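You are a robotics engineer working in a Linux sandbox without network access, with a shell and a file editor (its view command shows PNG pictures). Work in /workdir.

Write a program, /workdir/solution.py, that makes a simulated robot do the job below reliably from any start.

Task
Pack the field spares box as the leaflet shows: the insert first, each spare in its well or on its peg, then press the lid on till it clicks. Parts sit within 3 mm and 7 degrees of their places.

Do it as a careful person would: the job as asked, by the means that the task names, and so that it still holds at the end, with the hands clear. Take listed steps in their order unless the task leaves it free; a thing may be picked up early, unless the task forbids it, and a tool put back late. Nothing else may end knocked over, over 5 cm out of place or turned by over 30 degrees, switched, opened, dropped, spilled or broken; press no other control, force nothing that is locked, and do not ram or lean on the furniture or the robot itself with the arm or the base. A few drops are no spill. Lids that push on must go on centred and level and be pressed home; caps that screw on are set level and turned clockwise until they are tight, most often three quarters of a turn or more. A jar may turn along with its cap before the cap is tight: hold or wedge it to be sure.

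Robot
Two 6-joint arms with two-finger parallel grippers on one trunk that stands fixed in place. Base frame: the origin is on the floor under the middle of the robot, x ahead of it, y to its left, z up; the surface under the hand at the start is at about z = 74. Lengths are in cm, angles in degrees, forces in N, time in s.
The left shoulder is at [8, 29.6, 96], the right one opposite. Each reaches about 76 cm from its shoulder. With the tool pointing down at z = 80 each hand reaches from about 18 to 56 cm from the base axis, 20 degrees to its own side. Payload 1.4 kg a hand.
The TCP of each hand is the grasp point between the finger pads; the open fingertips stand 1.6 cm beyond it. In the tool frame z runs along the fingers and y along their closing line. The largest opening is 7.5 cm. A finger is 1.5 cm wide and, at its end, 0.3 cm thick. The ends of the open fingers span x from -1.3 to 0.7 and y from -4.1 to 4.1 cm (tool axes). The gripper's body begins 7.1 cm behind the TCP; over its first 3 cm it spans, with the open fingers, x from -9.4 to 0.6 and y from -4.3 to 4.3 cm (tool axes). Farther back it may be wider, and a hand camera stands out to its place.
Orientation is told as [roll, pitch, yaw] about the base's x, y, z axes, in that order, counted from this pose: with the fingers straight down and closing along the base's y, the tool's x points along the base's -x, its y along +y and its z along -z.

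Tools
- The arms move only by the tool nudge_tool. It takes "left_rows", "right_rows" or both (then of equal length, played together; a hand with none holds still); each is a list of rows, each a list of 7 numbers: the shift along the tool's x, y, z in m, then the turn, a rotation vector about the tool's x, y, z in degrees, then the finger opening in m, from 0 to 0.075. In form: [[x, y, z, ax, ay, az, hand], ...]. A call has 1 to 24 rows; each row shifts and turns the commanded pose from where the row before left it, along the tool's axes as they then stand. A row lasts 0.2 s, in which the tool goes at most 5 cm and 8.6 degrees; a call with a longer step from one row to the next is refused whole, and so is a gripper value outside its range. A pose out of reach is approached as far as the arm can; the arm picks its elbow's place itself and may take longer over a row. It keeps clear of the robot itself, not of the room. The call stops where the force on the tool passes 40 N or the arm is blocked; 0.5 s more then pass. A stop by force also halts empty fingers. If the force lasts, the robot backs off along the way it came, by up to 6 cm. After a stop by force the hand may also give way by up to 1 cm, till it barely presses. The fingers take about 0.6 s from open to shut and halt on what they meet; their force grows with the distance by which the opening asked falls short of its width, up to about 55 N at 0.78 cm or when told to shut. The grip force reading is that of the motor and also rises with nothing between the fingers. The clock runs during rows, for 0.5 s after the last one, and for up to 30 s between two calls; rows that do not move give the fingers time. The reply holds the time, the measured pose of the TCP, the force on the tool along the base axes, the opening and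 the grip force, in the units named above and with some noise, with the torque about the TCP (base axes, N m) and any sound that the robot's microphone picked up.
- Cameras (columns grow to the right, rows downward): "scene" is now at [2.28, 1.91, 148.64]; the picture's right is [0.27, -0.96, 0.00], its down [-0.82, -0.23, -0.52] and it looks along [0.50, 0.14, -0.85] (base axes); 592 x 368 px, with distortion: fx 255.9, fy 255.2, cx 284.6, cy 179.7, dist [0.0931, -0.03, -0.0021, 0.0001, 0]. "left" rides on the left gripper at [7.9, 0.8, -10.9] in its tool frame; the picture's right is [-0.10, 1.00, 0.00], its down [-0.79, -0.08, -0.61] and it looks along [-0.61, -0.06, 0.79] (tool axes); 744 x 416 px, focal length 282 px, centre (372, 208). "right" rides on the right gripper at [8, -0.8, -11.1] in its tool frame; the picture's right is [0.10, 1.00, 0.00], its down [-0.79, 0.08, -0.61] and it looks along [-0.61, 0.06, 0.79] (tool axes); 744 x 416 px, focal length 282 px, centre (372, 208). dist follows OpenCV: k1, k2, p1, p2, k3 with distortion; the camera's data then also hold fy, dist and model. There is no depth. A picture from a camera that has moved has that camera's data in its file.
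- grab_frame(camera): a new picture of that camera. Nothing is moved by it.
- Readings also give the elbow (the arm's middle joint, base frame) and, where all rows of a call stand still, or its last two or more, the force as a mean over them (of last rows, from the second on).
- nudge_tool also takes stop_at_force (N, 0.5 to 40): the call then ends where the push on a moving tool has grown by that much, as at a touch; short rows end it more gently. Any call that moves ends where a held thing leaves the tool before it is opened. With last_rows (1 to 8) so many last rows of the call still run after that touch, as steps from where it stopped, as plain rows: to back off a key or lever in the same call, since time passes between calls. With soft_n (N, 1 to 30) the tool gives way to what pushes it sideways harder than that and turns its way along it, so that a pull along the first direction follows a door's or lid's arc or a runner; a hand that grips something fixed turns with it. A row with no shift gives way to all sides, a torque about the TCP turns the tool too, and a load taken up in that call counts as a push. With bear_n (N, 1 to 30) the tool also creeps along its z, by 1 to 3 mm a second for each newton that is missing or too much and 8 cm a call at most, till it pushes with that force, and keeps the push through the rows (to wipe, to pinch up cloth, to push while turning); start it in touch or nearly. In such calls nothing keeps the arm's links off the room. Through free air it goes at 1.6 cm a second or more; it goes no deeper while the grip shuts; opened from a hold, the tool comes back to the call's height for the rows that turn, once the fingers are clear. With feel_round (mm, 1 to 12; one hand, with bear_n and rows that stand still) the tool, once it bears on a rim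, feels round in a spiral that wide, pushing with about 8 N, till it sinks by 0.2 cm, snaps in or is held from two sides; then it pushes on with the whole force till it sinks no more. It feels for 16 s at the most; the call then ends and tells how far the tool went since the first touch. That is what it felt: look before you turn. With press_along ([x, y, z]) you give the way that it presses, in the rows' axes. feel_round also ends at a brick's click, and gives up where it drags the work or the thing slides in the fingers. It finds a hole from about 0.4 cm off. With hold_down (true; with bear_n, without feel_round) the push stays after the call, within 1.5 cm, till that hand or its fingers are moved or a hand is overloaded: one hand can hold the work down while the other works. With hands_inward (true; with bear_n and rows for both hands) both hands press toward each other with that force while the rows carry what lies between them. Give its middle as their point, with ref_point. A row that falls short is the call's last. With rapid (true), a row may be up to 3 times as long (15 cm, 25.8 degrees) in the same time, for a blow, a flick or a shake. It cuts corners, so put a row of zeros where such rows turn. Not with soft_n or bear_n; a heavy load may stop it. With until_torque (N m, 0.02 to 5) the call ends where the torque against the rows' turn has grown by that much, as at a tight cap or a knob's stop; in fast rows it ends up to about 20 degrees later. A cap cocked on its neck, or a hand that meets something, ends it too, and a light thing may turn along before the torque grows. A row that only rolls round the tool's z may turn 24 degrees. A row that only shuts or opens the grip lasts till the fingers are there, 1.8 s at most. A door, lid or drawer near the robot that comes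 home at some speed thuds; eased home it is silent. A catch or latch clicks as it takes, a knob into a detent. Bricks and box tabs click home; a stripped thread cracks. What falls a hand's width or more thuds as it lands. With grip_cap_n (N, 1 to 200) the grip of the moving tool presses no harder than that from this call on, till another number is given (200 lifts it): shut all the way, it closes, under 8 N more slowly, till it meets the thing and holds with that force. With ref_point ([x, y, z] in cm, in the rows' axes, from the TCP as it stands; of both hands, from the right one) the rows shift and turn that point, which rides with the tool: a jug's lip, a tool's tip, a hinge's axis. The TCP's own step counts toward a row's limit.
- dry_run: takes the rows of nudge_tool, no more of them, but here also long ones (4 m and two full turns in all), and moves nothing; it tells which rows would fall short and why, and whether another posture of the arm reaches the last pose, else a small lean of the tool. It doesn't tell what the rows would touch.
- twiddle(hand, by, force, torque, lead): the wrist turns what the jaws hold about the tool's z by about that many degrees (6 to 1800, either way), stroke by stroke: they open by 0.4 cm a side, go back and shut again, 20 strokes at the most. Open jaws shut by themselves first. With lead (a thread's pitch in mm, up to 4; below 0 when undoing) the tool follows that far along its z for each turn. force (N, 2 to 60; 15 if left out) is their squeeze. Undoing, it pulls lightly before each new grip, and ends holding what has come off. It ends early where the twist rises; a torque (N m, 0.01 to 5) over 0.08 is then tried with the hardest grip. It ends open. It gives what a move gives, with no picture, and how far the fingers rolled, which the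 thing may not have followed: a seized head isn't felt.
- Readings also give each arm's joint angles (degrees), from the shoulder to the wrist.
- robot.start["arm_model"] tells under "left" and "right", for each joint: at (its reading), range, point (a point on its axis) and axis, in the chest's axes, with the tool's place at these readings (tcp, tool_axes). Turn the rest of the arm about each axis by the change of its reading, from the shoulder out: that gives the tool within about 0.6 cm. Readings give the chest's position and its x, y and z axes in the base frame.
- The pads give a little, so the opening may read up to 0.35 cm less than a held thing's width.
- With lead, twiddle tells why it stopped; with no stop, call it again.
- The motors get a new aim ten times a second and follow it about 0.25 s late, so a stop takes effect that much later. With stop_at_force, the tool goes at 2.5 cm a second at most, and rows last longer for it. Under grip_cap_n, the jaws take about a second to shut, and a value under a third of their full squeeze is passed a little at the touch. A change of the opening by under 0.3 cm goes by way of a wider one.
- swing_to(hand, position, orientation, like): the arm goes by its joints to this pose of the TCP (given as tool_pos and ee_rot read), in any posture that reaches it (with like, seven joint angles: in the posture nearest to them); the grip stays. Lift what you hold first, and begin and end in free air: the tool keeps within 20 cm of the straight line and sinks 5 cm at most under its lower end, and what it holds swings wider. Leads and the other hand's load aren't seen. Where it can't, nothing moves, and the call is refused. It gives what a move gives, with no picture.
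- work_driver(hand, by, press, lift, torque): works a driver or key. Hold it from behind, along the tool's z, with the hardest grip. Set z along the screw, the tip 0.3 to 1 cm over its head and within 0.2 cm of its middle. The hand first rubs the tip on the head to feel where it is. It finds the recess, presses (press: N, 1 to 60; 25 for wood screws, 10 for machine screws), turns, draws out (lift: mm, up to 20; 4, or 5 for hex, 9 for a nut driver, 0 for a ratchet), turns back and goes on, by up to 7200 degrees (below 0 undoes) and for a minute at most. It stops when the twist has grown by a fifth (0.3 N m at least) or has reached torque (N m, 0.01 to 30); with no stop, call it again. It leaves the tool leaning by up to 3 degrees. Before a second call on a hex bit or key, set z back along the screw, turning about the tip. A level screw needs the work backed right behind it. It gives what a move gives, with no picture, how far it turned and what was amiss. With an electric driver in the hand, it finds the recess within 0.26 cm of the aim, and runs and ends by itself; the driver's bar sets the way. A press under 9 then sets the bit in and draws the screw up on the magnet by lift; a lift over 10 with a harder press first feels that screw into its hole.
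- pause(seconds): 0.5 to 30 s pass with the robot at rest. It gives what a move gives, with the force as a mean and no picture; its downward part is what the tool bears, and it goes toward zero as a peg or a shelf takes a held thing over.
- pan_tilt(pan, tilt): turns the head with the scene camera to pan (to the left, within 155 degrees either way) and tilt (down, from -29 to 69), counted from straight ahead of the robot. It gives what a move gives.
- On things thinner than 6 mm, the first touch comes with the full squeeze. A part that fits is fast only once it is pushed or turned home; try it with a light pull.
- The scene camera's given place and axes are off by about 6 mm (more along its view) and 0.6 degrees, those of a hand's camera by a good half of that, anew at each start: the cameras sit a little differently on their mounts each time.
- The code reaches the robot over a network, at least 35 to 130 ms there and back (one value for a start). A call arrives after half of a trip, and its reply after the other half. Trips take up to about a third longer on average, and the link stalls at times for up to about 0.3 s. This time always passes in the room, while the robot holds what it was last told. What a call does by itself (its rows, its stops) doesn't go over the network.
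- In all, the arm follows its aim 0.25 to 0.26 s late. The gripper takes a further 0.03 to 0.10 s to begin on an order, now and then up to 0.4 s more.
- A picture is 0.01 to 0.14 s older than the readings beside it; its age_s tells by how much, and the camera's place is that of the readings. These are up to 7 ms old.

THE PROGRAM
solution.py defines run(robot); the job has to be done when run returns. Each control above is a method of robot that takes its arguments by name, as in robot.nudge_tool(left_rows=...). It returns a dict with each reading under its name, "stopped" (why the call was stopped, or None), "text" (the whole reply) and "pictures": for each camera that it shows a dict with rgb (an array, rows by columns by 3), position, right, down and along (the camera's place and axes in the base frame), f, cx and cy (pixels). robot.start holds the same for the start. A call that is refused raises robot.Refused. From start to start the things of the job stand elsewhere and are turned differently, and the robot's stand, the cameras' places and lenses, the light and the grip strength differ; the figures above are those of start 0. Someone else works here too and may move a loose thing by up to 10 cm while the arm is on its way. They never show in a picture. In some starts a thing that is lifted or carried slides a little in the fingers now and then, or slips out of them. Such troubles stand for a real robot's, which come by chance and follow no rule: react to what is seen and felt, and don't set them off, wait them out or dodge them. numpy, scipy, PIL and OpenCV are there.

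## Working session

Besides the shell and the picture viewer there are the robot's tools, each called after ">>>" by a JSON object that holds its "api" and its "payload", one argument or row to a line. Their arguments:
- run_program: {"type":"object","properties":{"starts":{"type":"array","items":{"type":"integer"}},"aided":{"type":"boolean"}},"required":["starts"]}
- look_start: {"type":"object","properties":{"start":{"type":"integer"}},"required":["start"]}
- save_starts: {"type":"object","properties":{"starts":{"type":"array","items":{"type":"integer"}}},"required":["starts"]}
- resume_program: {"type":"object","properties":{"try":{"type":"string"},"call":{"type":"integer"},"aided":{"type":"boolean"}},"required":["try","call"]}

Start 0 reads:
clock: 0.0
left_tool_pos: [32.01, 23.56, 96.61]
left_ee_rot: [-0.1, -0.9, -0.4]
left_wrist_force: [0.3, -0.3, 1.3]
left_moment: [0.0, 0.01, -0.04]
left_grip_width: 7.49
left_gripper_force: 0.0
left_joint angles: [12.1, 7.7, 0.0, 99.4, 72.0, 90.1, 11.6]
left_elbow: [11.39, 28.78, 122.19]
right_tool_pos: [29.38, -40.9, 96.38]
right_ee_rot: [0.2, 1.3, -0.6]
right_wrist_force: [0.6, -1.0, 1.0]
right_moment: [0.04, -0.02, -0.01]
right_grip_width: 7.49
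right_gripper_force: 0.0
right_joint angles: [-21.4, 7.0, 0.0, 101.1, 73.1, 90.3, -20.8]
right_elbow: [10.89, -31.89, 122.19]
chest position: [0.0, -0.01, 96.0]
chest axes: [[1.0, 0.0004, 0.0], [-0.0004, 1.0, 0.0], [0.0, 0.0, 1.0]]
head pan, tilt: [15.5, 58.5]
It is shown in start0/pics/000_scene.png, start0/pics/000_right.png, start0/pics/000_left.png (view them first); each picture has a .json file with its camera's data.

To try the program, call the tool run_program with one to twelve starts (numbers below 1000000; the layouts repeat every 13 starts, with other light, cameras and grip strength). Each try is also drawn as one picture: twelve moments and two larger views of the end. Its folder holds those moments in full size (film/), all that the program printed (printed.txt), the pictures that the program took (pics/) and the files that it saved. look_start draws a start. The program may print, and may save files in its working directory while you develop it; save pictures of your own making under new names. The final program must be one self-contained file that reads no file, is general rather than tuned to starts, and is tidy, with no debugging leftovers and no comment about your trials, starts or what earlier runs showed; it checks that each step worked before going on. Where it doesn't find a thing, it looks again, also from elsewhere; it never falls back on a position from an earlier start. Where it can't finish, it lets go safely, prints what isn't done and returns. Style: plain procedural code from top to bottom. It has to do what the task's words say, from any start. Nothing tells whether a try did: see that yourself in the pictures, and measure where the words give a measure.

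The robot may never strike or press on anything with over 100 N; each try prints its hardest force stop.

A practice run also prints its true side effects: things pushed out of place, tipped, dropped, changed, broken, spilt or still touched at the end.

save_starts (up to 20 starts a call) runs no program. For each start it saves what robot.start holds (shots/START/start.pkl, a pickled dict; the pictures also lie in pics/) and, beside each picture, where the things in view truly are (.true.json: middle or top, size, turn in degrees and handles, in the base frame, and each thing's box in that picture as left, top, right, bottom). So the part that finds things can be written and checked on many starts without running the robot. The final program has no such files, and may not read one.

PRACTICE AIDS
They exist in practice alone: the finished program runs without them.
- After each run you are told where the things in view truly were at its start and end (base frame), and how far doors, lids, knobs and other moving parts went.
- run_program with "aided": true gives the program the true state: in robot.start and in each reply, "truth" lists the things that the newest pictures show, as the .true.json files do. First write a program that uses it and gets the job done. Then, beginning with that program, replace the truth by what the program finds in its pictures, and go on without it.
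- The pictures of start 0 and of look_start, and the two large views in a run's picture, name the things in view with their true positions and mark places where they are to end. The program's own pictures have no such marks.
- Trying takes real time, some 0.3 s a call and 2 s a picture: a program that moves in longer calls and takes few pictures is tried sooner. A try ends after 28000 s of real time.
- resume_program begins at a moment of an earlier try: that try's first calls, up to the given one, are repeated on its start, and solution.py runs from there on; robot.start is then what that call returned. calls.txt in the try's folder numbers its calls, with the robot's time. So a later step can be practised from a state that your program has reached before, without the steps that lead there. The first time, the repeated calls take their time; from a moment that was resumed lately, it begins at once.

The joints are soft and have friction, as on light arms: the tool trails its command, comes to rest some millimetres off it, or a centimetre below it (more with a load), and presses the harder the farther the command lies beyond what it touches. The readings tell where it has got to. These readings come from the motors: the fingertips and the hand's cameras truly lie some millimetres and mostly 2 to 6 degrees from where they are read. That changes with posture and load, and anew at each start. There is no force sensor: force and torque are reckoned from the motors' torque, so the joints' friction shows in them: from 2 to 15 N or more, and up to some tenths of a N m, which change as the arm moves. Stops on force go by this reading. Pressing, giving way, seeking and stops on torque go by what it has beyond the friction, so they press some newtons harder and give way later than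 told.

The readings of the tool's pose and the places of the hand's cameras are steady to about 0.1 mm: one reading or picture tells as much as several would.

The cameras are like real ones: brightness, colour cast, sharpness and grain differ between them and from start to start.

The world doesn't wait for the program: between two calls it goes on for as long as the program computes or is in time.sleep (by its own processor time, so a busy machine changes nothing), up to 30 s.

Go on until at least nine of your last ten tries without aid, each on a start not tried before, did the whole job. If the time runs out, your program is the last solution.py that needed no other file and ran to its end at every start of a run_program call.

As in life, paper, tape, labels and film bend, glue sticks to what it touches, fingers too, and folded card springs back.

```bash
cd /workdir; ls -laR . | head -50; cat start0/pics/*.json; nproc; free -g; python3 -c "import numpy, scipy, cv2, PIL, sys; print(numpy.__version__, scipy.__version__, cv2.__version__, PIL.__version__, sys.version)"
```

```text
.:
total 16
drwxr-xr-x  4 agent agent 4096 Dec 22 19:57 .
drwxr-xr-x 22 root  root  4096 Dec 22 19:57 ..
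drwxr-xr-x  2 agent agent 4096 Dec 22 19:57 pics
drwxr-xr-x  3 agent agent 4096 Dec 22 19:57 start0

./pics:
total 8
drwxr-xr-x 2 agent agent 4096 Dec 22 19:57 .
drwxr-xr-x 4 agent agent 4096 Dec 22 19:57 ..

./start0:
total 12
drwxr-xr-x 3 agent agent 4096 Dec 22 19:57 .
drwxr-xr-x 4 agent agent 4096 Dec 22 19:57 ..
drwxr-xr-x 2 agent agent 4096 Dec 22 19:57 pics

./start0/pics:
total 1000
drwxr-xr-x 2 agent agent   4096 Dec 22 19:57 .
drwxr-xr-x 3 agent agent   4096 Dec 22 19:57 ..
-rw-r--r-- 1 agent agent    197 Jan  1  1970 000_left.json
-rw-r--r-- 1 agent agent 330304 Jan  1  1970 000_left.png
-rw-r--r-- 1 agent agent    197 Jan  1  1970 000_right.json
-rw-r--r-- 1 agent agent 347748 Jan  1  1970 000_right.png
-rw-r--r-- 1 agent agent    268 Jan  1  1970 000_scene.json
-rw-r--r-- 1 agent agent 322416 Jan  1  1970 000_scene.png
{"position": [23.96, 24.38, 107.34], "right": [0.1068, 0.9943, -0.0014], "down": [0.7766, -0.0824, 0.6246], "along": [0.6208, -0.0678, -0.781], "f": 281.9, "cx": 372.0, "cy": 208.0, "age_s": 0.081}{"position": [21.54, -41.71, 107.67], "right": [-0.0863, 0.9963, 0.0036], "down": [0.8015, 0.0673, 0.5943], "along": [0.5917, 0.0543, -0.8042], "f": 281.9, "cx": 372.0, "cy": 208.0, "age_s": 0.109}{"position": [2.28, 1.91, 148.64], "right": [0.2677, -0.9635, 0.0], "down": [-0.8212, -0.2281, -0.5231], "along": [0.504, 0.14, -0.8523], "f": 255.9, "cx": 284.6, "cy": 179.7, "fy": 255.2, "dist": [0.0931, -0.03, -0.0021, 0.0001, 0], "model": "radial", "age_s": 0.088}2
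               total        used        free      shared  buff/cache   available
Mem:               3           0           3           0           0           3
Swap:              0           0           0
2.3.5 1.16.1 4.12.0 12.3.0 3.13.15 (main, Aug  5 2026, 12:25:43) [GCC 15.3.0]
```

View /workdir/start0/pics/000_scene.png

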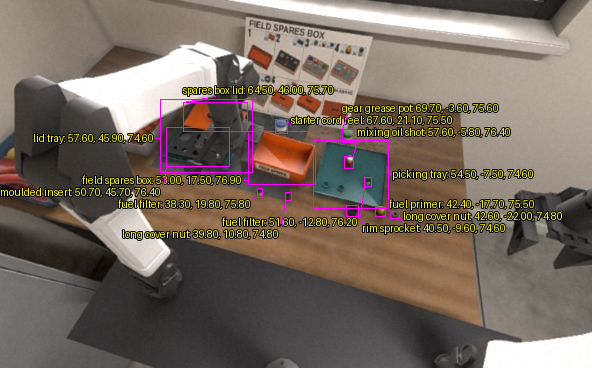

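View /workdir/start0/pics/000_right.png

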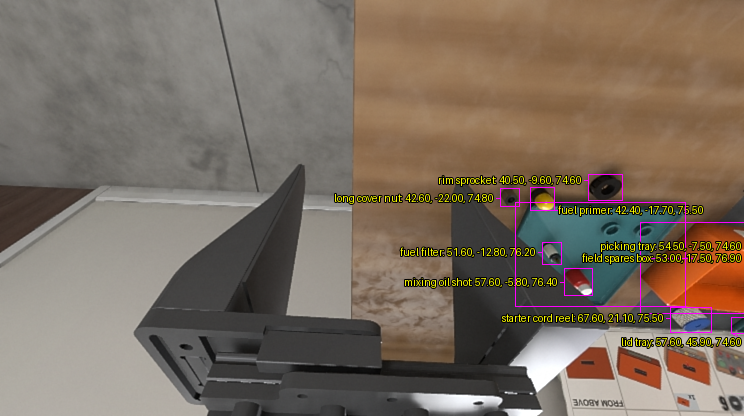

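View /workdir/start0/pics/000_left.png

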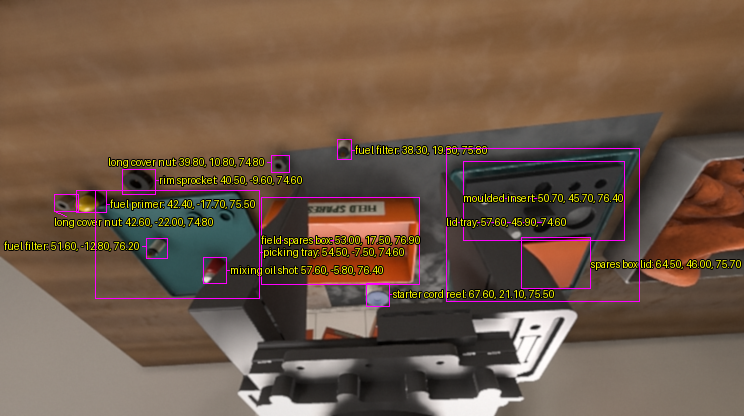

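>>> {"api": "save_starts", "payload": {
  "starts": [0,1,2,3,4,5,6,7,8,9,10,11,12]
}}

```text
shots/0: start.pkl, pics/000_scene.true.json, pics/000_right.true.json, pics/000_left.true.json
shots/1: start.pkl, pics/000_scene.true.json, pics/000_right.true.json, pics/000_left.true.json
shots/2: start.pkl, pics/000_scene.true.json, pics/000_right.true.json, pics/000_left.true.json
shots/3: start.pkl, pics/000_scene.true.json, pics/000_right.true.json, pics/000_left.true.json
shots/4: start.pkl, pics/000_scene.true.json, pics/000_right.true.json, pics/000_left.true.json
shots/5: start.pkl, pics/000_scene.true.json, pics/000_right.true.json, pics/000_left.true.json
shots/6: start.pkl, pics/000_scene.true.json, pics/000_right.true.json, pics/000_left.true.json
shots/7: start.pkl, pics/000_scene.true.json, pics/000_right.true.json, pics/000_left.true.json
shots/8: start.pkl, pics/000_scene.true.json, pics/000_right.true.json, pics/000_left.true.json
shots/9: start.pkl, pics/000_scene.true.json, pics/000_right.true.json, pics/000_left.true.json
shots/10: start.pkl, pics/000_scene.true.json, pics/000_right.true.json, pics/000_left.true.json
shots/11: start.pkl, pics/000_scene.true.json, pics/000_right.true.json, pics/000_left.true.json
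shots/12: start.pkl, pics/000_scene.true.json, pics/000_right.true.json, pics/000_left.true.json
```

>>> {"api": "look_start", "payload": {
  "start": 1
}}

```text
clock: 0.0
left_tool_pos: [23.09, 49.31, 96.28]
left_ee_rot: [0.2, 1.1, 0.8]
left_wrist_force: [1.0, 0.5, -0.4]
left_moment: [-0.02, -0.01, 0.02]
left_grip_width: 7.5
left_gripper_force: 0.1
left_joint angles: [-41.5, 4.5, 0.0, 104.0, 72.2, 90.9, -40.7]
left_elbow: [9.11, 32.71, 122.29]
right_tool_pos: [28.38, -42.69, 99.17]
right_ee_rot: [-0.4, 1.7, -0.6]
right_wrist_force: [0.5, 0.1, -0.4]
right_moment: [0.04, -0.01, 0.0]
right_grip_width: 7.5
right_gripper_force: 0.1
right_joint angles: [-24.8, 6.6, 0.0, 95.3, 79.6, 91.1, -24.2]
right_elbow: [10.6, -32.07, 122.19]
chest position: [-0.01, -0.0, 96.0]
chest axes: [[1.0, 0.0, 0.0], [0.0, 1.0, 0.0], [0.0, 0.0, 1.0]]
head pan, tilt: [7.2, 60.5]
pictures: runs/002_start1/pics/000_scene.png, runs/002_start1/pics/000_right.png, runs/002_start1/pics/000_left.png
```

```bash
cd /workdir; cat shots/0/pics/000_scene.true.json; echo; ls shots/0/pics; python3 -c "
import pickle
s=pickle.load(open('shots/0/start.pkl','rb'))
for k,v in s.items():
    if k=='pictures':
        for c,p in v.items(): print(c,{a:(b.shape if a=='rgb' else b) for a,b in p.items()})
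    else: print(k,':',v)
"
```

```text
{"time_s": 0.0, "things": [{"name": "field spares box", "centre": [53.0, 17.5, 76.9], "size": [21.0, 12.6, 5.8], "yaw": 85.0, "tilt": 0, "foot_top_z": [74.0, 79.8], "box": [248, 131, 315, 184]}, {"name": "moulded insert", "centre": [50.7, 45.7, 76.4], "size": [20.1, 11.7, 4.0], "yaw": -88.0, "tilt": 0, "foot_top_z": [74.4, 78.4], "box": [166, 127, 229, 166]}, {"name": "starter cord reel", "centre": [67.6, 21.1, 75.5], "size": [4.2, 4.2, 3.1], "yaw": 146.0, "tilt": 0, "foot_top_z": [74.0, 77.1], "box": [275, 119, 287, 133]}, {"name": "fuel filter", "centre": [38.3, 19.8, 75.8], "size": [1.5, 1.5, 3.7], "yaw": -47.0, "tilt": 0, "foot_top_z": [74.0, 77.7], "box": [257, 188, 262, 197]}, {"name": "fuel filter", "centre": [51.6, -12.8, 76.2], "size": [1.5, 1.5, 3.7], "yaw": -25.0, "tilt": 0, "foot_top_z": [74.4, 78.1], "box": [364, 177, 371, 186]}, {"name": "mixing oil shot", "centre": [57.6, -5.8, 76.4], "size": [2.6, 2.6, 4.0], "yaw": -89.0, "tilt": 0, "foot_top_z": [74.4, 78.4], "box": [344, 156, 353, 168]}, {"name": "gear grease pot", "centre": [69.7, -3.6, 75.6], "size": [3.6, 3.6, 3.2], "yaw": -95.0, "tilt": 0, "foot_top_z": [74.0, 77.2], "box": [342, 129, 353, 142]}, {"name": "fuel primer", "centre": [42.4, -17.7, 75.5], "size": [2.2, 2.2, 3.1], "yaw": 64.0, "tilt": 0, "foot_top_z": [74.0, 77.1], "box": [375, 207, 385, 216]}, {"name": "rim sprocket", "centre": [40.5, -9.6, 74.6], "size": [3.3, 3.3, 1.3], "yaw": 123.0, "tilt": 0, "foot_top_z": [74.0, 75.3], "box": [346, 205, 358, 216]}, {"name": "long cover nut", "centre": [39.8, 10.8, 74.8], "size": [1.9, 1.6, 1.6], "yaw": 114.0, "tilt": 0, "foot_top_z": [74.0, 75.6], "box": [285, 192, 291, 200]}, {"name": "long cover nut", "centre": [42.6, -22.0, 74.8], "size": [1.9, 1.6, 1.6], "yaw":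 -168.0, "tilt": 0, "foot_top_z": [74.0, 75.6], "box": [390, 211, 399, 218]}, {"name": "spares box lid", "centre": [64.5, 46.0, 75.7], "size": [21.0, 12.6, 2.7], "yaw": -88.0, "tilt": 0, "foot_top_z": [74.4, 77.1], "box": [183, 102, 247, 131]}, {"name": "lid tray", "centre": [57.6, 45.9, 74.6], "size": [24.0, 29.0, 1.2], "yaw": -88.0, "tilt": 0, "foot_top_z": [74.0, 75.2], "box": [160, 99, 252, 172]}, {"name": "picking tray", "centre": [54.5, -7.5, 74.6], "size": [22.0, 22.0, 1.2], "yaw": -90.0, "tilt": 0, "foot_top_z": [74.0, 75.2], "box": [313, 140, 388, 208]}]}
000_left.json
000_left.png
000_left.true.json
000_right.json
000_right.png
000_right.true.json
000_scene.json
000_scene.png
000_scene.true.json
stopped : None
text : clock: 0.0
left_tool_pos: [32.01, 23.56, 96.61]
left_ee_rot: [-0.1, -0.9, -0.4]
left_wrist_force: [0.3, -0.3, 1.3]
left_moment: [0.0, 0.01, -0.04]
left_grip_width: 7.49
left_gripper_force: 0.0
left_joint angles: [12.1, 7.7, 0.0, 99.4, 72.0, 90.1, 11.6]
left_elbow: [11.39, 28.78, 122.19]
right_tool_pos: [29.38, -40.9, 96.38]
right_ee_rot: [0.2, 1.3, -0.6]
right_wrist_force: [0.6, -1.0, 1.0]
right_moment: [0.04, -0.02, -0.01]
right_grip_width: 7.49
right_gripper_force: 0.0
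right_joint angles: [-21.4, 7.0, 0.0, 101.1, 73.1, 90.3, -20.8]
right_elbow: [10.89, -31.89, 122.19]
chest position: [0.0, -0.01, 96.0]
chest axes: [[1.0, 0.0004, 0.0], [-0.0004, 1.0, 0.0], [0.0, 0.0, 1.0]]
head pan, tilt: [15.5, 58.5]
clock : 0.0
left_tool_pos : [32.01, 23.56, 96.61]
left_ee_rot : [-0.1, -0.9, -0.4]
left_wrist_force : [0.3, -0.3, 1.3]
left_moment : [0.0, 0.01, -0.04]
left_grip_width : 7.49
left_gripper_force : 0.0
left_joint angles : [12.1, 7.7, 0.0, 99.4, 72.0, 90.1, 11.6]
left_elbow : [11.39, 28.78, 122.19]
right_tool_pos : [29.38, -40.9, 96.38]
right_ee_rot : [0.2, 1.3, -0.6]
right_wrist_force : [0.6, -1.0, 1.0]
right_moment : [0.04, -0.02, -0.01]
right_grip_width : 7.49
right_gripper_force : 0.0
right_joint angles : [-21.4, 7.0, 0.0, 101.1, 73.1, 90.3, -20.8]
right_elbow : [10.89, -31.89, 122.19]
chest position : [0.0, -0.01, 96.0]
chest axes : [[1.0, 0.0004, 0.0], [-0.0004, 1.0, 0.0], [0.0, 0.0, 1.0]]
head pan, tilt : [15.5, 58.5]
scene {'position': array([  2.28,   1.91, 148.64]), 'right': array([ 0.2677, -0.9635,  0.    ]), 'down': array([-0.8212, -0.2281, -0.5231]), 'along': array([ 0.504 ,  0.14  , -0.8523]), 'f': 255.9, 'cx': 284.6, 'cy': 179.7, 'fy': 255.2, 'dist': array([ 0.0931, -0.03  , -0.0021,  0.0001,  0.    ]), 'model': 'radial', 'age_s': 0.088, 'rgb': (368, 592, 3)}
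right {'position': array([ 21.54, -41.71, 107.67]), 'right': array([-0.0863,  0.9963,  0.0036]), 'down': array([0.8015, 0.0673, 0.5943]), 'along': array([ 0.5917,  0.0543, -0.8042]), 'f': 281.9, 'cx': 372.0, 'cy': 208.0, 'age_s': 0.109, 'rgb': (416, 744, 3)}
left {'position': array([ 23.96,  24.38, 107.34]), 'right': array([ 0.1068,  0.9943, -0.0014]), 'down': array([ 0.7766, -0.0824,  0.6246]), 'along': array([ 0.6208, -0.0678, -0.781 ]), 'f': 281.9, 'cx': 372.0, 'cy': 208.0, 'age_s': 0.081, 'rgb': (416, 744, 3)}
arm_model : {'left': {'at': [12.08, 7.68, 0.0, 99.39, 72.01, 90.1, 11.62], 'range': [[-148.0, 173.0], [-88.0, 118.0], [0.0, 0.0], [2.0, 175.0], [-88.0, 88.0], [2.0, 178.0], [-118.0, 118.0]], 'point': [[6.0, 30.0, -4.09], [7.96, 29.58, 0.0], [7.96, 29.58, 0.0], [11.41, 28.84, 26.16], [36.03, 23.57, 24.7], [40.01, 22.72, 17.37], [36.2, 23.54, 13.78]], 'axis': [[0.0, 0.0, -1.0], [0.2092, 0.9779, 0.0], [0.0, 0.0, 0.0], [0.2092, 0.9779, 0.0], [0.2092, 0.9779, 0.0], [0.9777, -0.2092, 0.016], [-0.016, 0.0017, 0.9999]], 'slides': [False, False, False, False, False, False, False], 'tcp': [32.02, 23.56, 0.61], 'tool_axes': [[-0.9998, 0.008, -0.016], [0.0081, 1.0, -0.0016], [0.016, -0.0017, -0.9999]]}, 'right': {'at': [-21.36, 6.98, 0.0, 101.12, 73.13, 90.3, -20.77], 'range': [[-148.0, 173.0], [-88.0, 118.0], [0.0, 0.0], [2.0, 175.0], [-88.0, 88.0], [2.0, 178.0], [-118.0, 118.0]], 'point': [[6.0, -30.0, -4.09], [7.86, -30.73, 0.0], [7.86, -30.73, 0.0], [10.85, -31.9, 26.2], [34.28, -41.06, 24.3], [37.81, -42.44, 16.81], [34.05, -40.99, 13.37]], 'axis': [[0.0, 0.0, 1.0], [0.3643, 0.9313, 0.0], [0.0, 0.0, 0.0], [0.3643, 0.9313, 0.0], [0.3643, 0.9313, 0.0], [-0.9311, 0.3642, 0.0214], [-0.0218, 0.003, -0.9998]], 'slides': [False, False, False, False, False, False, False], 'tcp':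 [29.37, -40.91, 0.37], 'tool_axes': [[-0.9997, 0.0103, 0.0219], [0.0103, 0.9999, 0.0027], [-0.0218, 0.003, -0.9998]]}}
```

View /workdir/runs/002_start1/pics/000_scene.png

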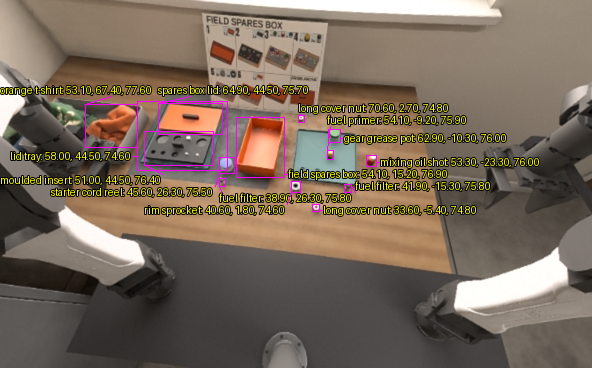

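```bash
cd /workdir; mkdir -p tools view; cat > tools/sheet.py <<'E'
import sys,cv2,numpy as np
def sheet(files,out,cols=2,crop=None,scale=1.0,labels=None):
    ims=[]
    for i,f in enumerate(files):
        im=cv2.imread(f) if isinstance(f,str) else f
        if crop: im=im[crop[1]:crop[3],crop[0]:crop[2]]
        if scale!=1: im=cv2.resize(im,None,fx=scale,fy=scale,interpolation=cv2.INTER_CUBIC)
        im=im.copy()
        cv2.putText(im,labels[i] if labels else str(i),(4,16),0,0.55,(0,255,255),1,cv2.LINE_AA)
        ims.append(im)
    h=max(i.shape[0] for i in ims); w=max(i.shape[1] for i in ims)
    rows=(len(ims)+cols-1)//cols
    S=np.zeros((rows*h,cols*w,3),np.uint8)
    for i,im in enumerate(ims):
        r,c=divmod(i,cols); S[r*h:r*h+im.shape[0],c*w:c*w+im.shape[1]]=im
    cv2.imwrite(out,S)
E
python3 -c "
import sys; sys.path.insert(0,'tools')
from sheet import *
sheet([f'shots/{i}/pics/000_scene.png' for i in range(0,6)],'view/a.png',2,scale=1.5)
sheet([f'shots/{i}/pics/000_scene.png' for i in range(6,13)],'view/b.png',2,scale=1.5,labels=[str(i) for i in range(6,13)])
"
python3 - <<'E'
import json
for i in range(13):
    print('--',i)
    seen={}
    for c in ['scene','left','right']:
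        for t in json.load(open(f'shots/{i}/pics/000_{c}.true.json'))['things']:
            seen[(t['name'],tuple(t['centre']))]=t
    for k,t in sorted(seen.items()): print('  ',t['name'],t['centre'],t['size'],t['yaw'],t['tilt'], {k:v for k,v in t.items() if k not in ('name','centre','size','yaw','tilt','foot_top_z','box')} or '')
E
```

```text
-- 0
   field spares box [53.0, 17.5, 76.9] [21.0, 12.6, 5.8] 85.0 0 
   fuel filter [38.3, 19.8, 75.8] [1.5, 1.5, 3.7] -47.0 0 
   fuel filter [51.6, -12.8, 76.2] [1.5, 1.5, 3.7] -25.0 0 
   fuel primer [42.4, -17.7, 75.5] [2.2, 2.2, 3.1] 64.0 0 
   gear grease pot [69.7, -3.6, 75.6] [3.6, 3.6, 3.2] -95.0 0 
   lid tray [57.6, 45.9, 74.6] [24.0, 29.0, 1.2] -88.0 0 
   long cover nut [39.8, 10.8, 74.8] [1.9, 1.6, 1.6] 114.0 0 
   long cover nut [42.6, -22.0, 74.8] [1.9, 1.6, 1.6] -168.0 0 
   mixing oil shot [57.6, -5.8, 76.4] [2.6, 2.6, 4.0] -89.0 0 
   moulded insert [50.7, 45.7, 76.4] [20.1, 11.7, 4.0] -88.0 0 
   picking tray [54.5, -7.5, 74.6] [22.0, 22.0, 1.2] -90.0 0 
   rim sprocket [40.5, -9.6, 74.6] [3.3, 3.3, 1.3] 123.0 0 
   spares box lid [64.5, 46.0, 75.7] [21.0, 12.6, 2.7] -88.0 0 
   starter cord reel [67.6, 21.1, 75.5] [4.2, 4.2, 3.1] 146.0 0 
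-- 1
   field spares box [54.1, 15.2, 76.9] [21.0, 12.6, 5.8] 177.0 0 
   fuel filter [38.9, 26.3, 75.8] [1.5, 1.5, 3.7] 1.0 0 
   fuel filter [41.9, -15.3, 75.8] [1.5, 1.5, 3.7] -98.0 0 
   fuel primer [54.1, -9.2, 75.9] [2.2, 2.2, 3.1] -64.0 0 
   gear grease pot [62.9, -10.3, 76.0] [3.6, 3.6, 3.2] 8.0 0 
   lid tray [58.0, 44.5, 74.6] [24.0, 29.0, 1.2] -90.0 0 
   long cover nut [33.6, -5.4, 74.8] [1.9, 1.6, 1.6] 55.0 0 
   long cover nut [70.6, 2.7, 74.8] [1.9, 1.6, 1.6] -105.0 0 
   mixing oil shot [53.3, -23.3, 76.0] [2.6, 2.6, 4.0] -173.0 0 
   moulded insert [51.0, 44.5, 76.4] [20.1, 11.7, 4.0] -90.0 0 Traceback (most recent call last):
  File "<stdin>", line 8, in <module>
KeyError: 'size'
```

View /workdir/view/a.png

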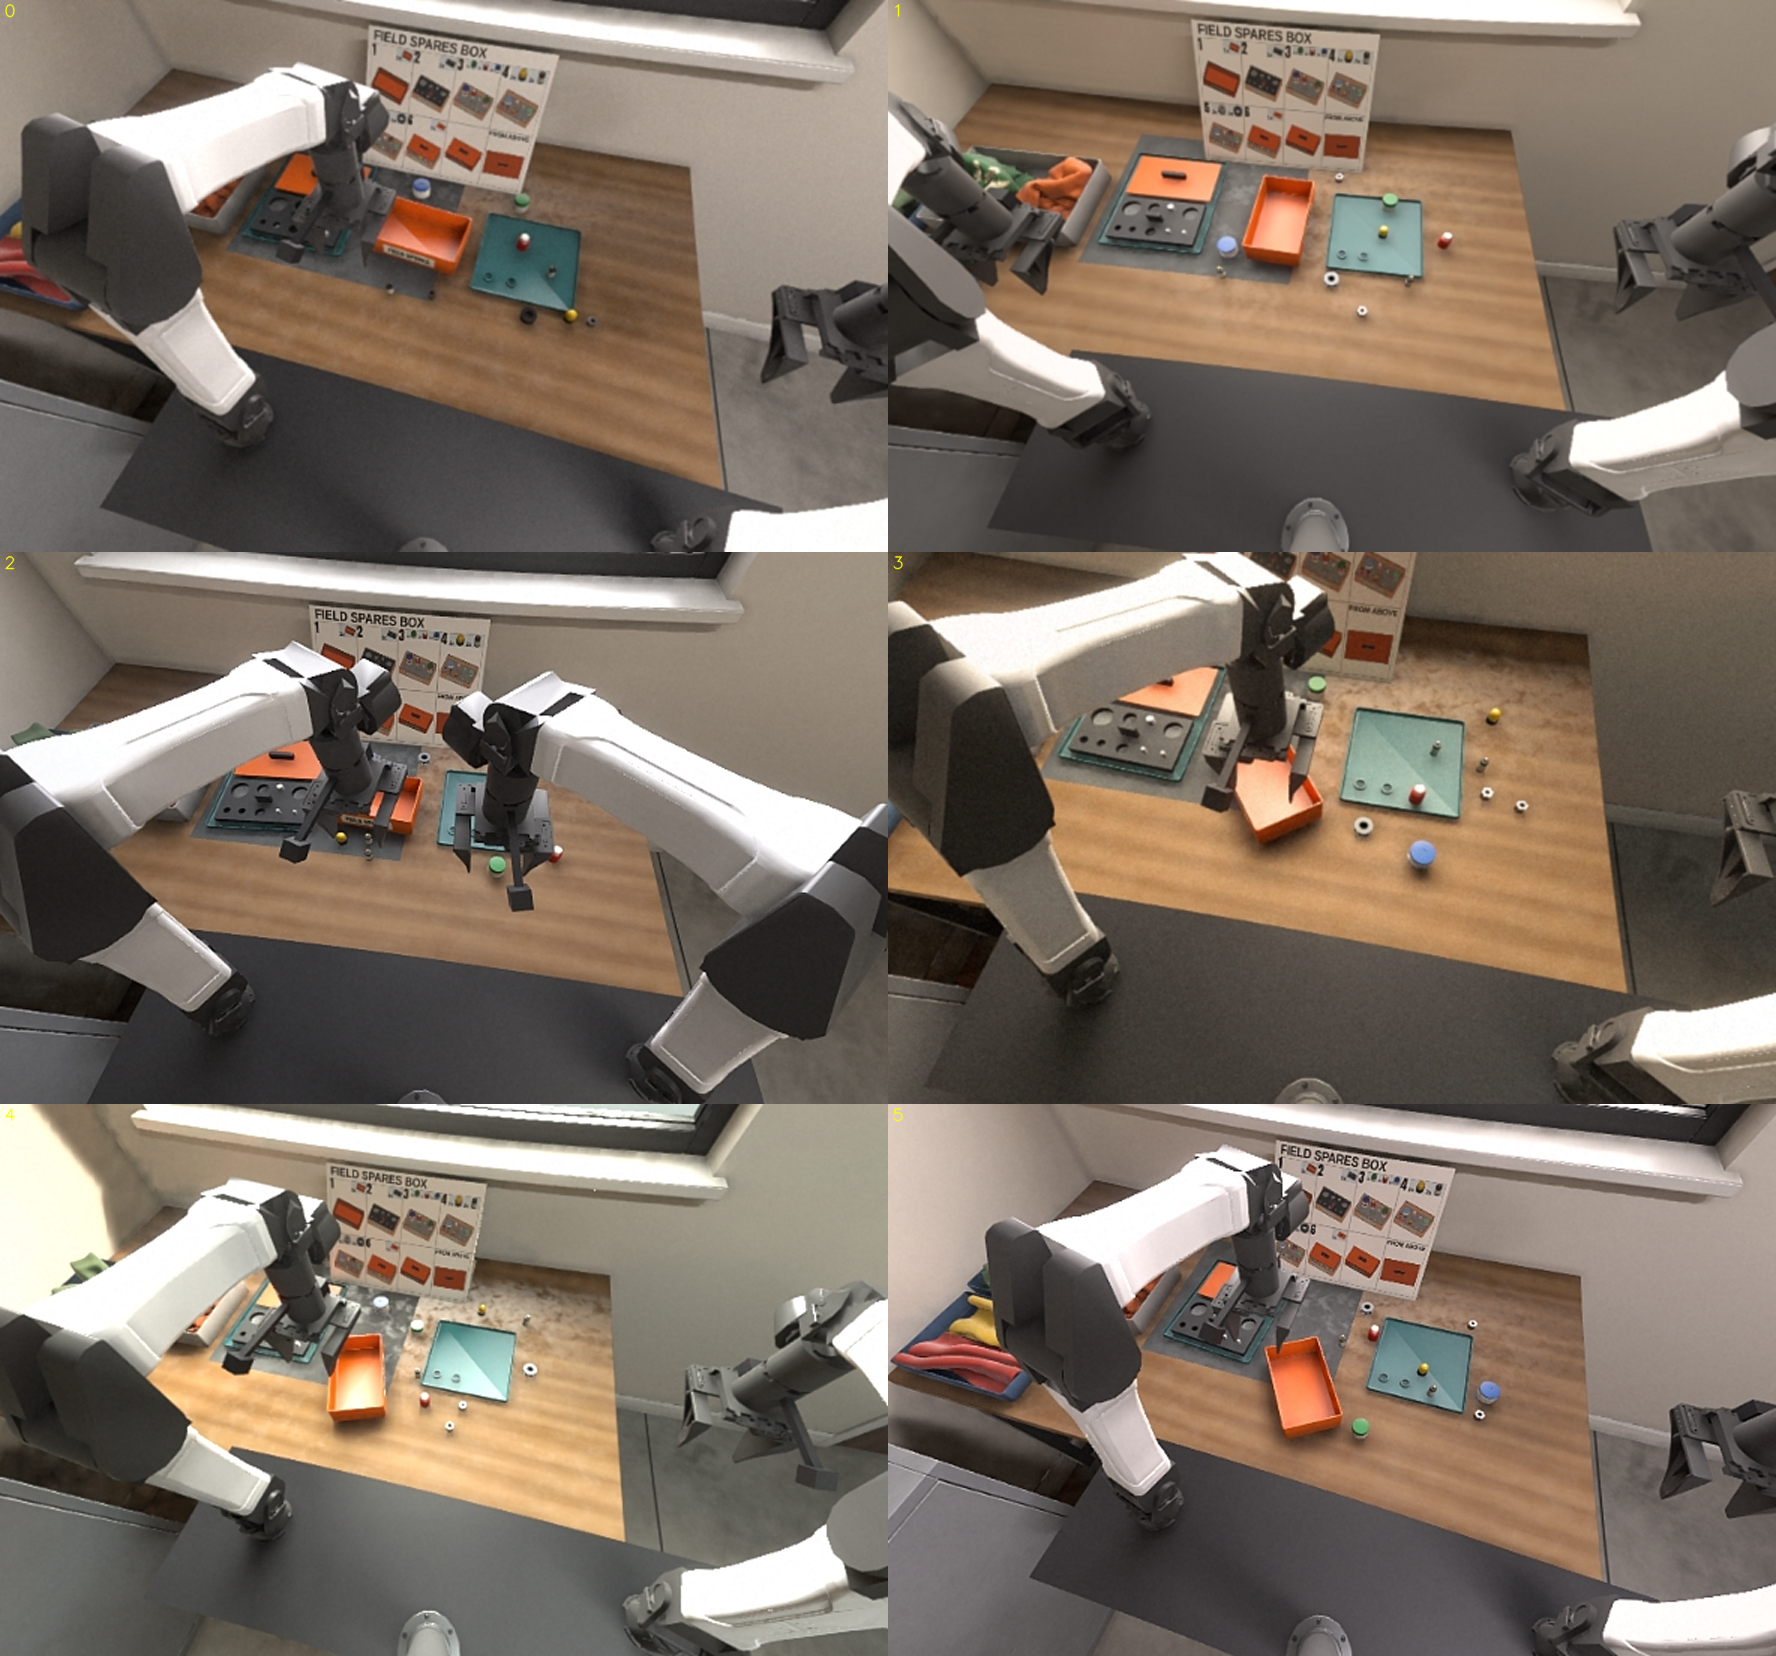

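View /workdir/view/b.png

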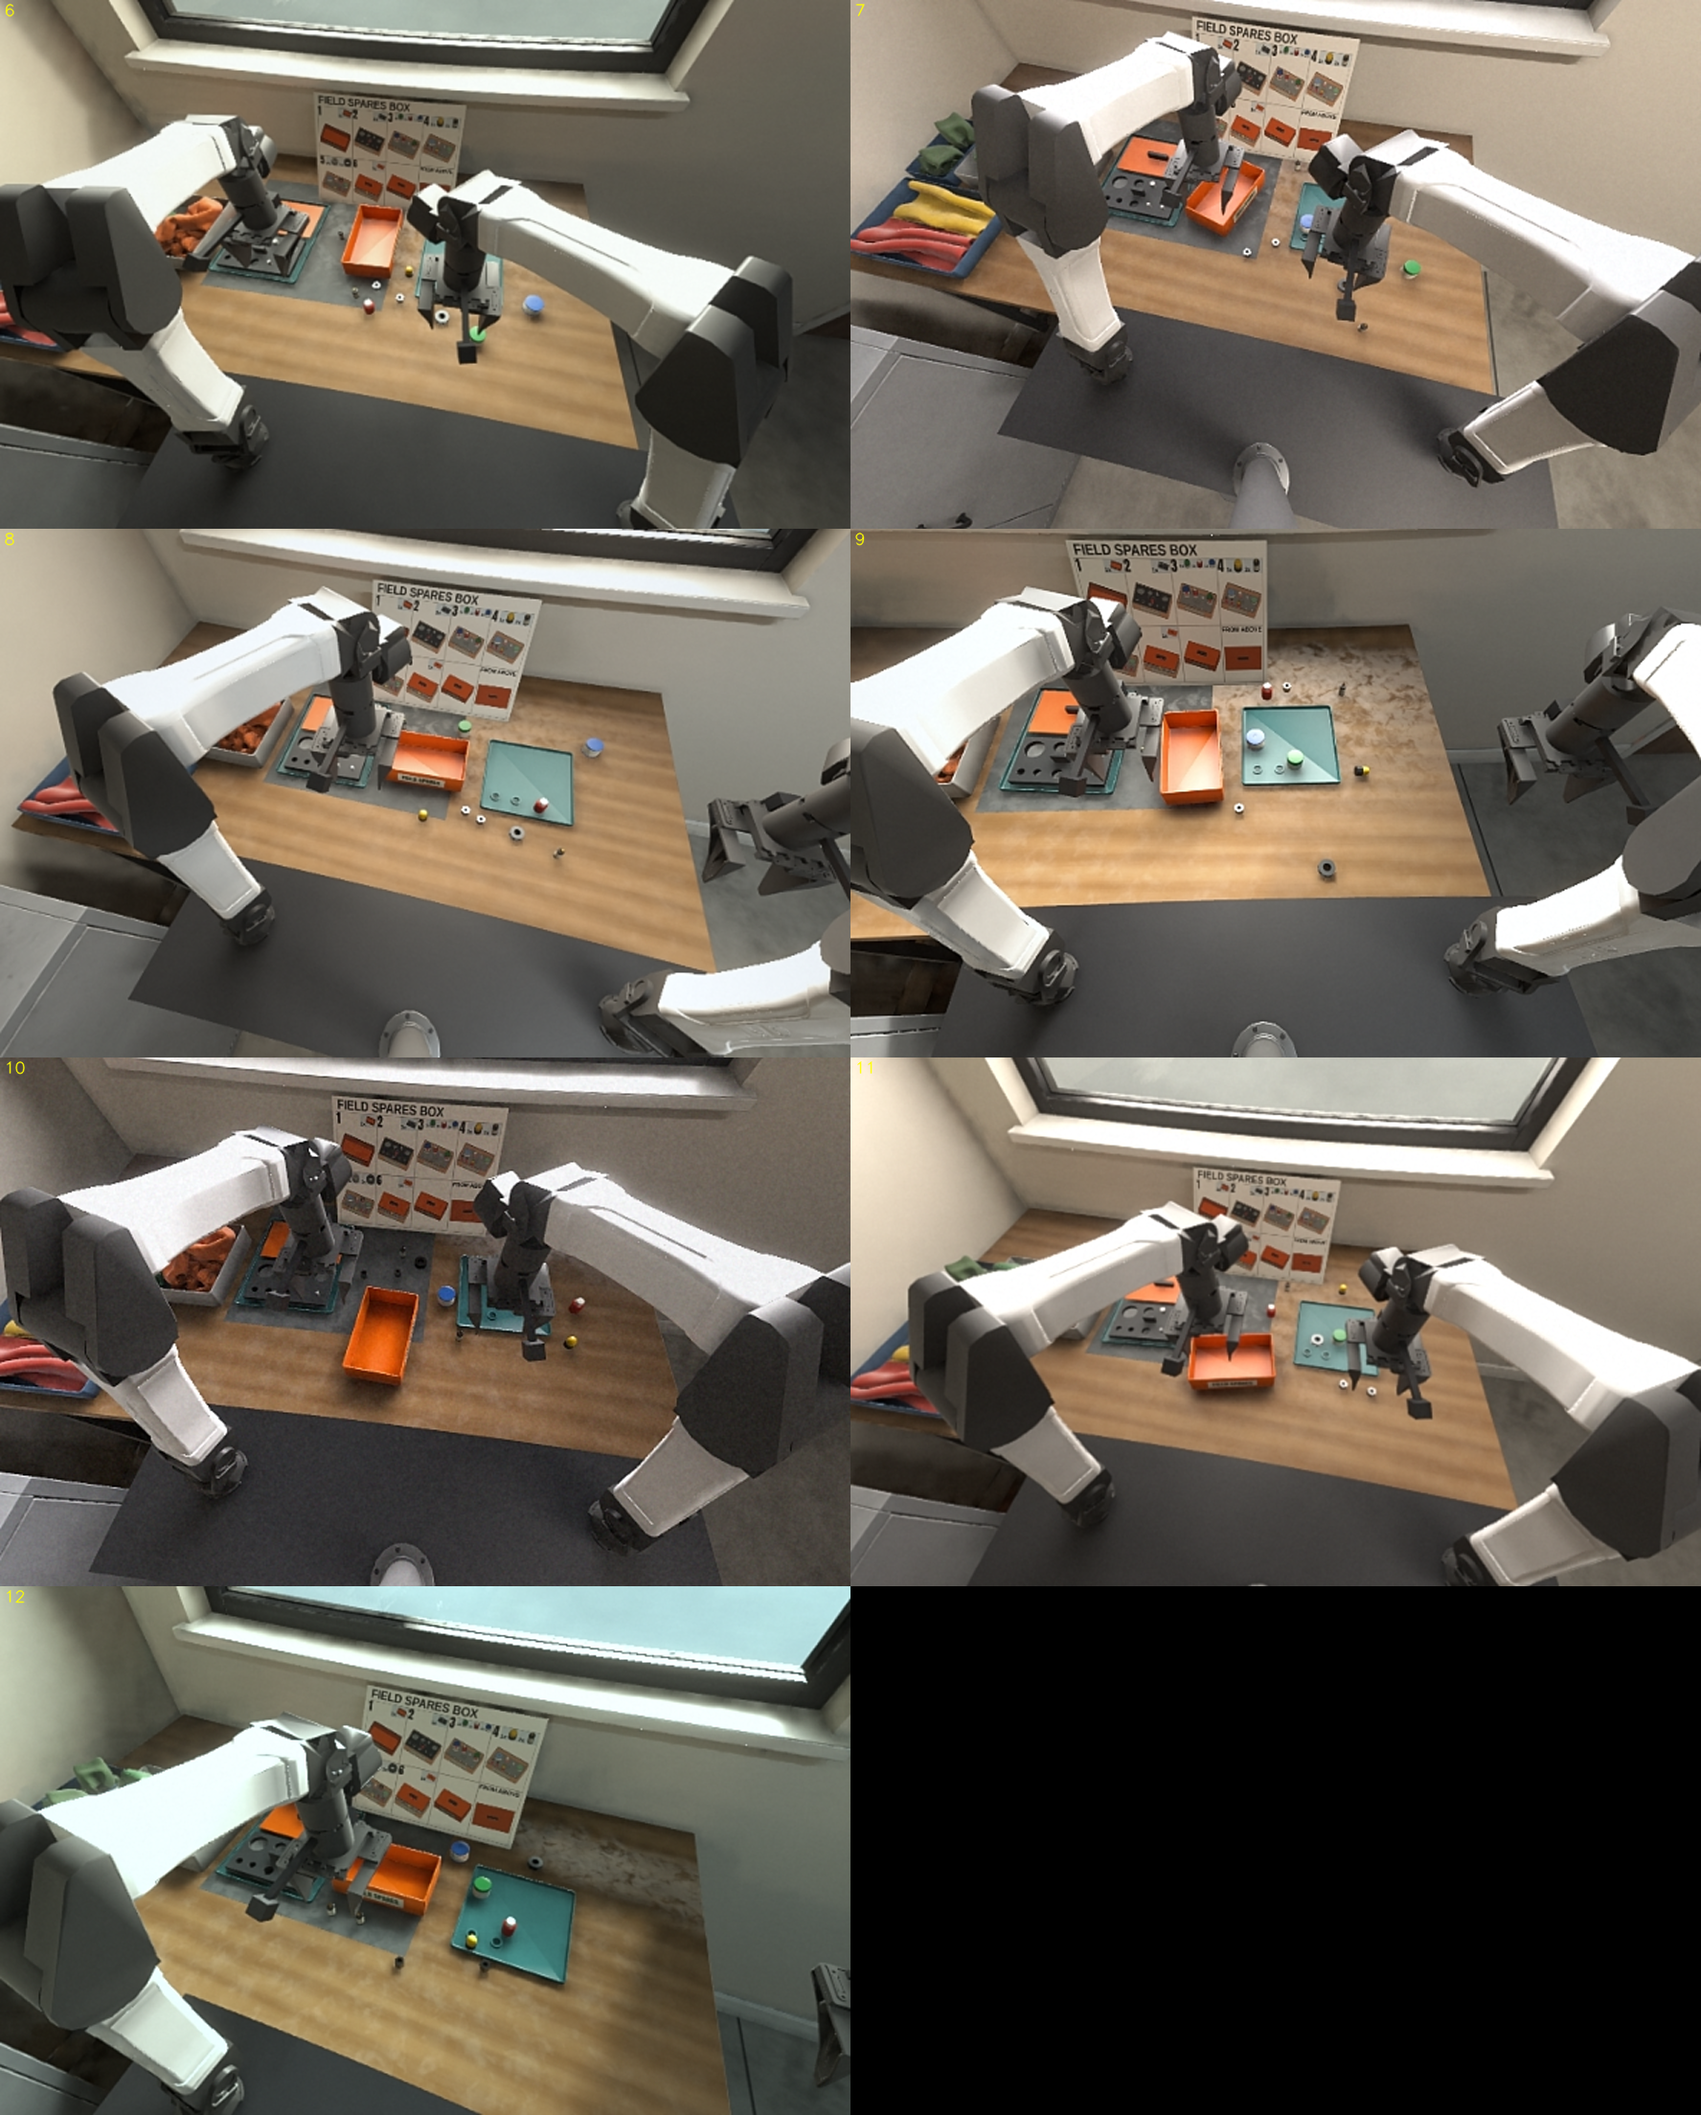

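```bash
cd /workdir; python3 - <<'E'
import json,pickle
short={'field spares box':'BOX','fuel filter':'fil','fuel primer':'pri','gear grease pot':'pot','lid tray':'ltray','long cover nut':'nut','mixing oil shot':'oil','moulded insert':'INS','picking tray':'ptray','rim sprocket':'spr','spares box lid':'LID','starter cord reel':'reel'}
for i in range(13):
    seen={}
    for c in ['scene','left','right']:
        for t in json.load(open(f'shots/{i}/pics/000_{c}.true.json'))['things']:
            seen[(t['name'],tuple(t.get('centre',[0])))]=t
    s=pickle.load(open(f'shots/{i}/start.pkl','rb'))
    print('--',i, s['head pan, tilt'], {c:(p['rgb'].shape[:2],p['f'], 'dist' in p) for c,p in s['pictures'].items()})
    o=[]
    for k,t in sorted(seen.items()):
        if t['name'] in short: o.append(f"{short[t['name']]}{tuple(t['centre'])}y{t['yaw']:.0f}"+(f" TILT{t['tilt']} {t['size']}" if t['tilt'] else ''))
    print('  ',' '.join(o).replace(', ',','))
E
```

```text
-- 0 [15.5, 58.5] {'scene': ((368, 592), 255.9, True), 'right': ((416, 744), 281.9, False), 'left': ((416, 744), 281.9, False)}
   BOX(53.0,17.5,76.9)y85 fil(38.3,19.8,75.8)y-47 fil(51.6,-12.8,76.2)y-25 pri(42.4,-17.7,75.5)y64 pot(69.7,-3.6,75.6)y-95 ltray(57.6,45.9,74.6)y-88 nut(39.8,10.8,74.8)y114 nut(42.6,-22.0,74.8)y-168 oil(57.6,-5.8,76.4)y-89 INS(50.7,45.7,76.4)y-88 ptray(54.5,-7.5,74.6)y-90 spr(40.5,-9.6,74.6)y123 LID(64.5,46.0,75.7)y-88 reel(67.6,21.1,75.5)y146
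-- 1 [7.2, 60.5] {'scene': ((368, 592), 247.1, True), 'right': ((416, 744), 281.9, False), 'left': ((416, 744), 281.9, False)}
   BOX(54.1,15.2,76.9)y177 fil(38.9,26.3,75.8)y1 fil(41.9,-15.3,75.8)y-98 pri(54.1,-9.2,75.9)y-64 pot(62.9,-10.3,76.0)y8 ltray(58.0,44.5,74.6)y-90 nut(33.6,-5.4,74.8)y55 nut(70.6,2.7,74.8)y-105 oil(53.3,-23.3,76.0)y-173 INS(51.0,44.5,76.4)y-90 spr(40.6,1.8,74.6)y12 LID(64.9,44.5,75.7)y-90 reel(45.6,26.3,75.5)y80
-- 2 [7.2, 57.3] {'scene': ((368, 592), 245.8, True), 'right': ((416, 744), 281.9, False), 'left': ((416, 744), 281.9, False)}
   BOX(52.3,19.5,76.9)y-94 fil(38.3,17.8,75.8)y-135 fil(42.2,18.8,75.8)y-38 pri(41.7,24.8,75.5)y-148 pot(39.0,-10.1,75.6)y-13 nut(55.3,-20.1,74.8)y83 nut(69.8,-11.8,74.8)y-168 oil(43.7,-22.5,76.0)y-19 INS(49.4,44.8,76.4)y-86 ptray(54.5,-7.5,74.6)y-90 spr(68.7,9.6,74.6)y-173 LID(63.3,45.7,75.7)y-86
-- 3 [10.4, 63.1] {'scene': ((368, 592), 302.1, True), 'right': ((416, 744), 281.9, False), 'left': ((416, 744), 281.9, False)}
   BOX(44.5,17.0,76.9)y37 fil(55.2,-21.8,75.8)y55 fil(57.1,-13.0,76.2)y79 pri(67.1,-23.7,75.5)y60 pot(68.0,11.9,75.6)y-155 nut(47.7,-28.8,74.8)y-59 nut(49.3,-22.8,74.8)y-55 oil(46.3,-10.4,76.4)y-52 INS(49.9,44.7,76.4)y-93 ptray(54.5,-7.5,74.6)y-90 spr(38.9,-1.7,74.6)y167 LID(63.8,44.0,75.7)y-93 reel(34.8,-12.0,75.5)y-99
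-- 4 [13.8, 58.0] {'scene': ((368, 592), 227.2, True), 'right': ((416, 744), 281.9, False), 'left': ((416, 744), 281.9, False)}
   BOX(41.2,28.8,76.9)y-161 fil(46.3,14.8,75.8)y-87 fil(69.6,-10.5,75.8)y174 pri(71.0,2.1,75.5)y83 pot(60.3,18.4,75.6)y160 nut(33.9,4.0,74.8)y94 nut(40.0,2.0,74.8)y40 oil(39.0,11.2,76.0)y-148 INS(50.7,55.2,76.4)y-91 spr(54.0,-12.8,74.6)y-5 LID(64.6,55.0,75.7)y-91 reel(66.1,30.6,75.5)y57
-- 5 [17.4, 59.5] {'scene': ((368, 592), 242.8, True), 'right': ((416, 744), 281.9, False), 'left': ((416, 744), 281.9, False)}
   BOX(38.7,17.2,76.9)y32 fil(46.5,-10.9,76.2)y21 fil(54.2,11.9,75.8)y-134 pri(51.6,-8.2,75.9)y22 pot(33.0,2.2,75.6)y180 ltray(57.0,42.8,74.6)y-94 nut(44.0,-21.5,74.8)y-8 nut(68.8,-17.8,74.8)y-168 oil(58.7,5.0,76.0)y38 INS(50.0,43.3,76.4)y-94 ptray(54.5,-7.5,74.6)y-90 spr(67.1,8.6,74.6)y-28 LID(63.9,42.3,75.7)y-94 reel(49.8,-22.6,75.5)y124
-- 6 [10.3, 54.0] {'scene': ((368, 592), 226.2, True), 'right': ((416, 744), 281.9, False), 'left': ((416, 744), 281.9, False)}
   BOX(58.3,22.2,76.9)y1 fil(41.7,23.3,75.8)y16 fil(59.7,32.5,75.8)y-84 pri(50.4,11.0,75.5)y97 pot(35.2,-7.6,75.6)y92 ltray(57.0,51.8,74.6)y-91 nut(42.3,11.9,74.8)y81 nut(44.9,18.6,74.8)y-33 oil(38.4,19.0,76.0)y-96 INS(50.0,51.9,76.4)y-91 ptray(54.5,-2.5,74.6)y-90 spr(39.1,0.9,74.6)y-163 LID(63.9,51.6,75.7)y-91 reel(45.5,-20.5,75.5)y-110
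-- 7 [13.5, 62.3] {'scene': ((368, 592), 225.1, True), 'right': ((416, 744), 281.9, False), 'left': ((416, 744), 281.9, False)}
   BOX(54.8,23.3,76.9)y163 fil(26.3,-16.5,75.8)y-172 fil(70.5,6.1,75.8)y-133 pri(67.7,-3.2,75.5)y134 pot(43.4,-26.4,75.6)y169 ltray(57.1,46.4,74.6)y-90 nut(39.3,13.6,74.8)y110 nut(43.8,7.1,74.8)y-108 oil(60.8,-15.0,76.4)y-102 INS(50.1,46.4,76.4)y-90 ptray(54.5,-7.5,74.6)y-90 spr(36.0,-11.7,74.6)y21 LID(64.0,46.4,75.7)y-90 reel(50.7,-0.1,75.9)y113
-- 8 [13.5, 59.2] {'scene': ((368, 592), 235.4, True), 'right': ((416, 744), 281.9, False), 'left': ((416, 744), 281.9, False)}
   BOX(53.0,9.2,76.9)y-88 fil(35.5,-25.0,75.8)y-133 fil(64.7,17.8,75.8)y59 pri(37.8,6.6,75.5)y-70 pot(66.9,0.9,75.6)y-45 ltray(56.5,35.2,74.6)y-88 nut(40.1,-7.2,74.8)y75 nut(41.6,-3.3,74.8)y15 oil(46.6,-20.6,76.4)y56 INS(49.5,35.0,76.4)y-88 ptray(54.5,-17.5,74.6)y-90 spr(38.7,-15.8,74.6)y56 LID(63.4,35.4,75.7)y-88 reel(67.8,-33.1,75.5)y-19
-- 9 [-1.4, 60.6] {'scene': ((368, 592), 266.9, True), 'right': ((416, 744), 281.9, False), 'left': ((416, 744), 281.9, False)}
   BOX(50.0,14.4,76.9)y4 fil(51.9,25.5,75.8)y87 fil(69.8,-21.7,75.8)y-59 pri(46.3,-23.4,75.1)y-139 TILT97 [2.2,2.2,3.1] pot(49.0,-8.5,76.0)y32 ltray(57.1,42.5,74.6)y-94 nut(37.6,4.1,74.8)y-93 nut(71.6,-8.0,74.8)y110 oil(69.6,-2.8,76.0)y-20 INS(50.1,42.9,76.4)y-94 ptray(54.5,-7.5,74.6)y-90 spr(24.4,-13.2,74.6)y-35 LID(64.0,42.1,75.7)y-94 reel(54.7,0.3,75.9)y130
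-- 10 [6.5, 59.4] {'scene': ((368, 592), 243.6, True), 'right': ((416, 744), 281.9, False), 'left': ((416, 744), 281.9, False)}
   BOX(38.2,10.2,76.9)y176 fil(40.6,-7.3,75.8)y-149 fil(64.2,9.1,75.8)y-131 pri(42.1,-32.4,75.5)y-125 pot(55.0,-18.7,76.0)y-157 ltray(57.7,35.9,74.6)y-90 nut(56.0,18.3,74.8)y165 nut(57.6,9.6,74.8)y170 oil(52.1,-34.7,76.0)y62 INS(50.7,35.8,76.4)y-90 ptray(54.5,-17.5,74.6)y-90 spr(61.9,4.0,74.6)y-12 LID(64.6,36.0,75.7)y-90 reel(51.2,-3.5,75.5)y-175
-- 11 [9.5, 53.7] {'scene': ((368, 592), 221.1, True), 'right': ((416, 744), 281.9, False), 'left': ((416, 744), 281.9, False)}
   BOX(40.7,14.1,76.9)y102 fil(58.1,16.8,75.8)y54 fil(69.6,2.8,75.8)y-65 pri(71.5,-14.1,75.5)y-51 pot(52.9,-13.1,76.0)y104 ltray(57.2,40.2,74.6)y-86 nut(38.8,-21.2,74.8)y-25 nut(39.6,-14.4,74.8)y-164 oil(59.3,6.5,76.0)y-39 INS(50.2,39.7,76.4)y-86 ptray(54.5,-12.5,74.6)y-90 spr(51.7,-7.4,75.0)y-70 LID(64.1,40.7,75.7)y-86 reel(48.5,-28.0,75.5)y-76
-- 12 [20.0, 47.7] {'scene': ((368, 592), 289.6, True), 'right': ((416, 744), 281.9, False), 'left': ((416, 744), 281.9, False)}
   BOX(54.4,26.1,76.9)y-89 fil(42.5,33.9,75.8)y-152 fil(42.6,27.5,75.8)y-111 pri(45.2,4.6,75.9)y176 pot(58.6,5.7,76.0)y-126 nut(36.7,16.5,74.8)y177 nut(41.8,1.0,74.8)y-82 oil(51.0,-1.6,76.4)y178 INS(50.4,51.1,76.4)y-90 ptray(54.5,-2.5,74.6)y-90 spr(70.8,-4.1,74.6)y147 LID(64.3,51.1,75.7)y-90 reel(67.2,12.9,75.5)y113
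```

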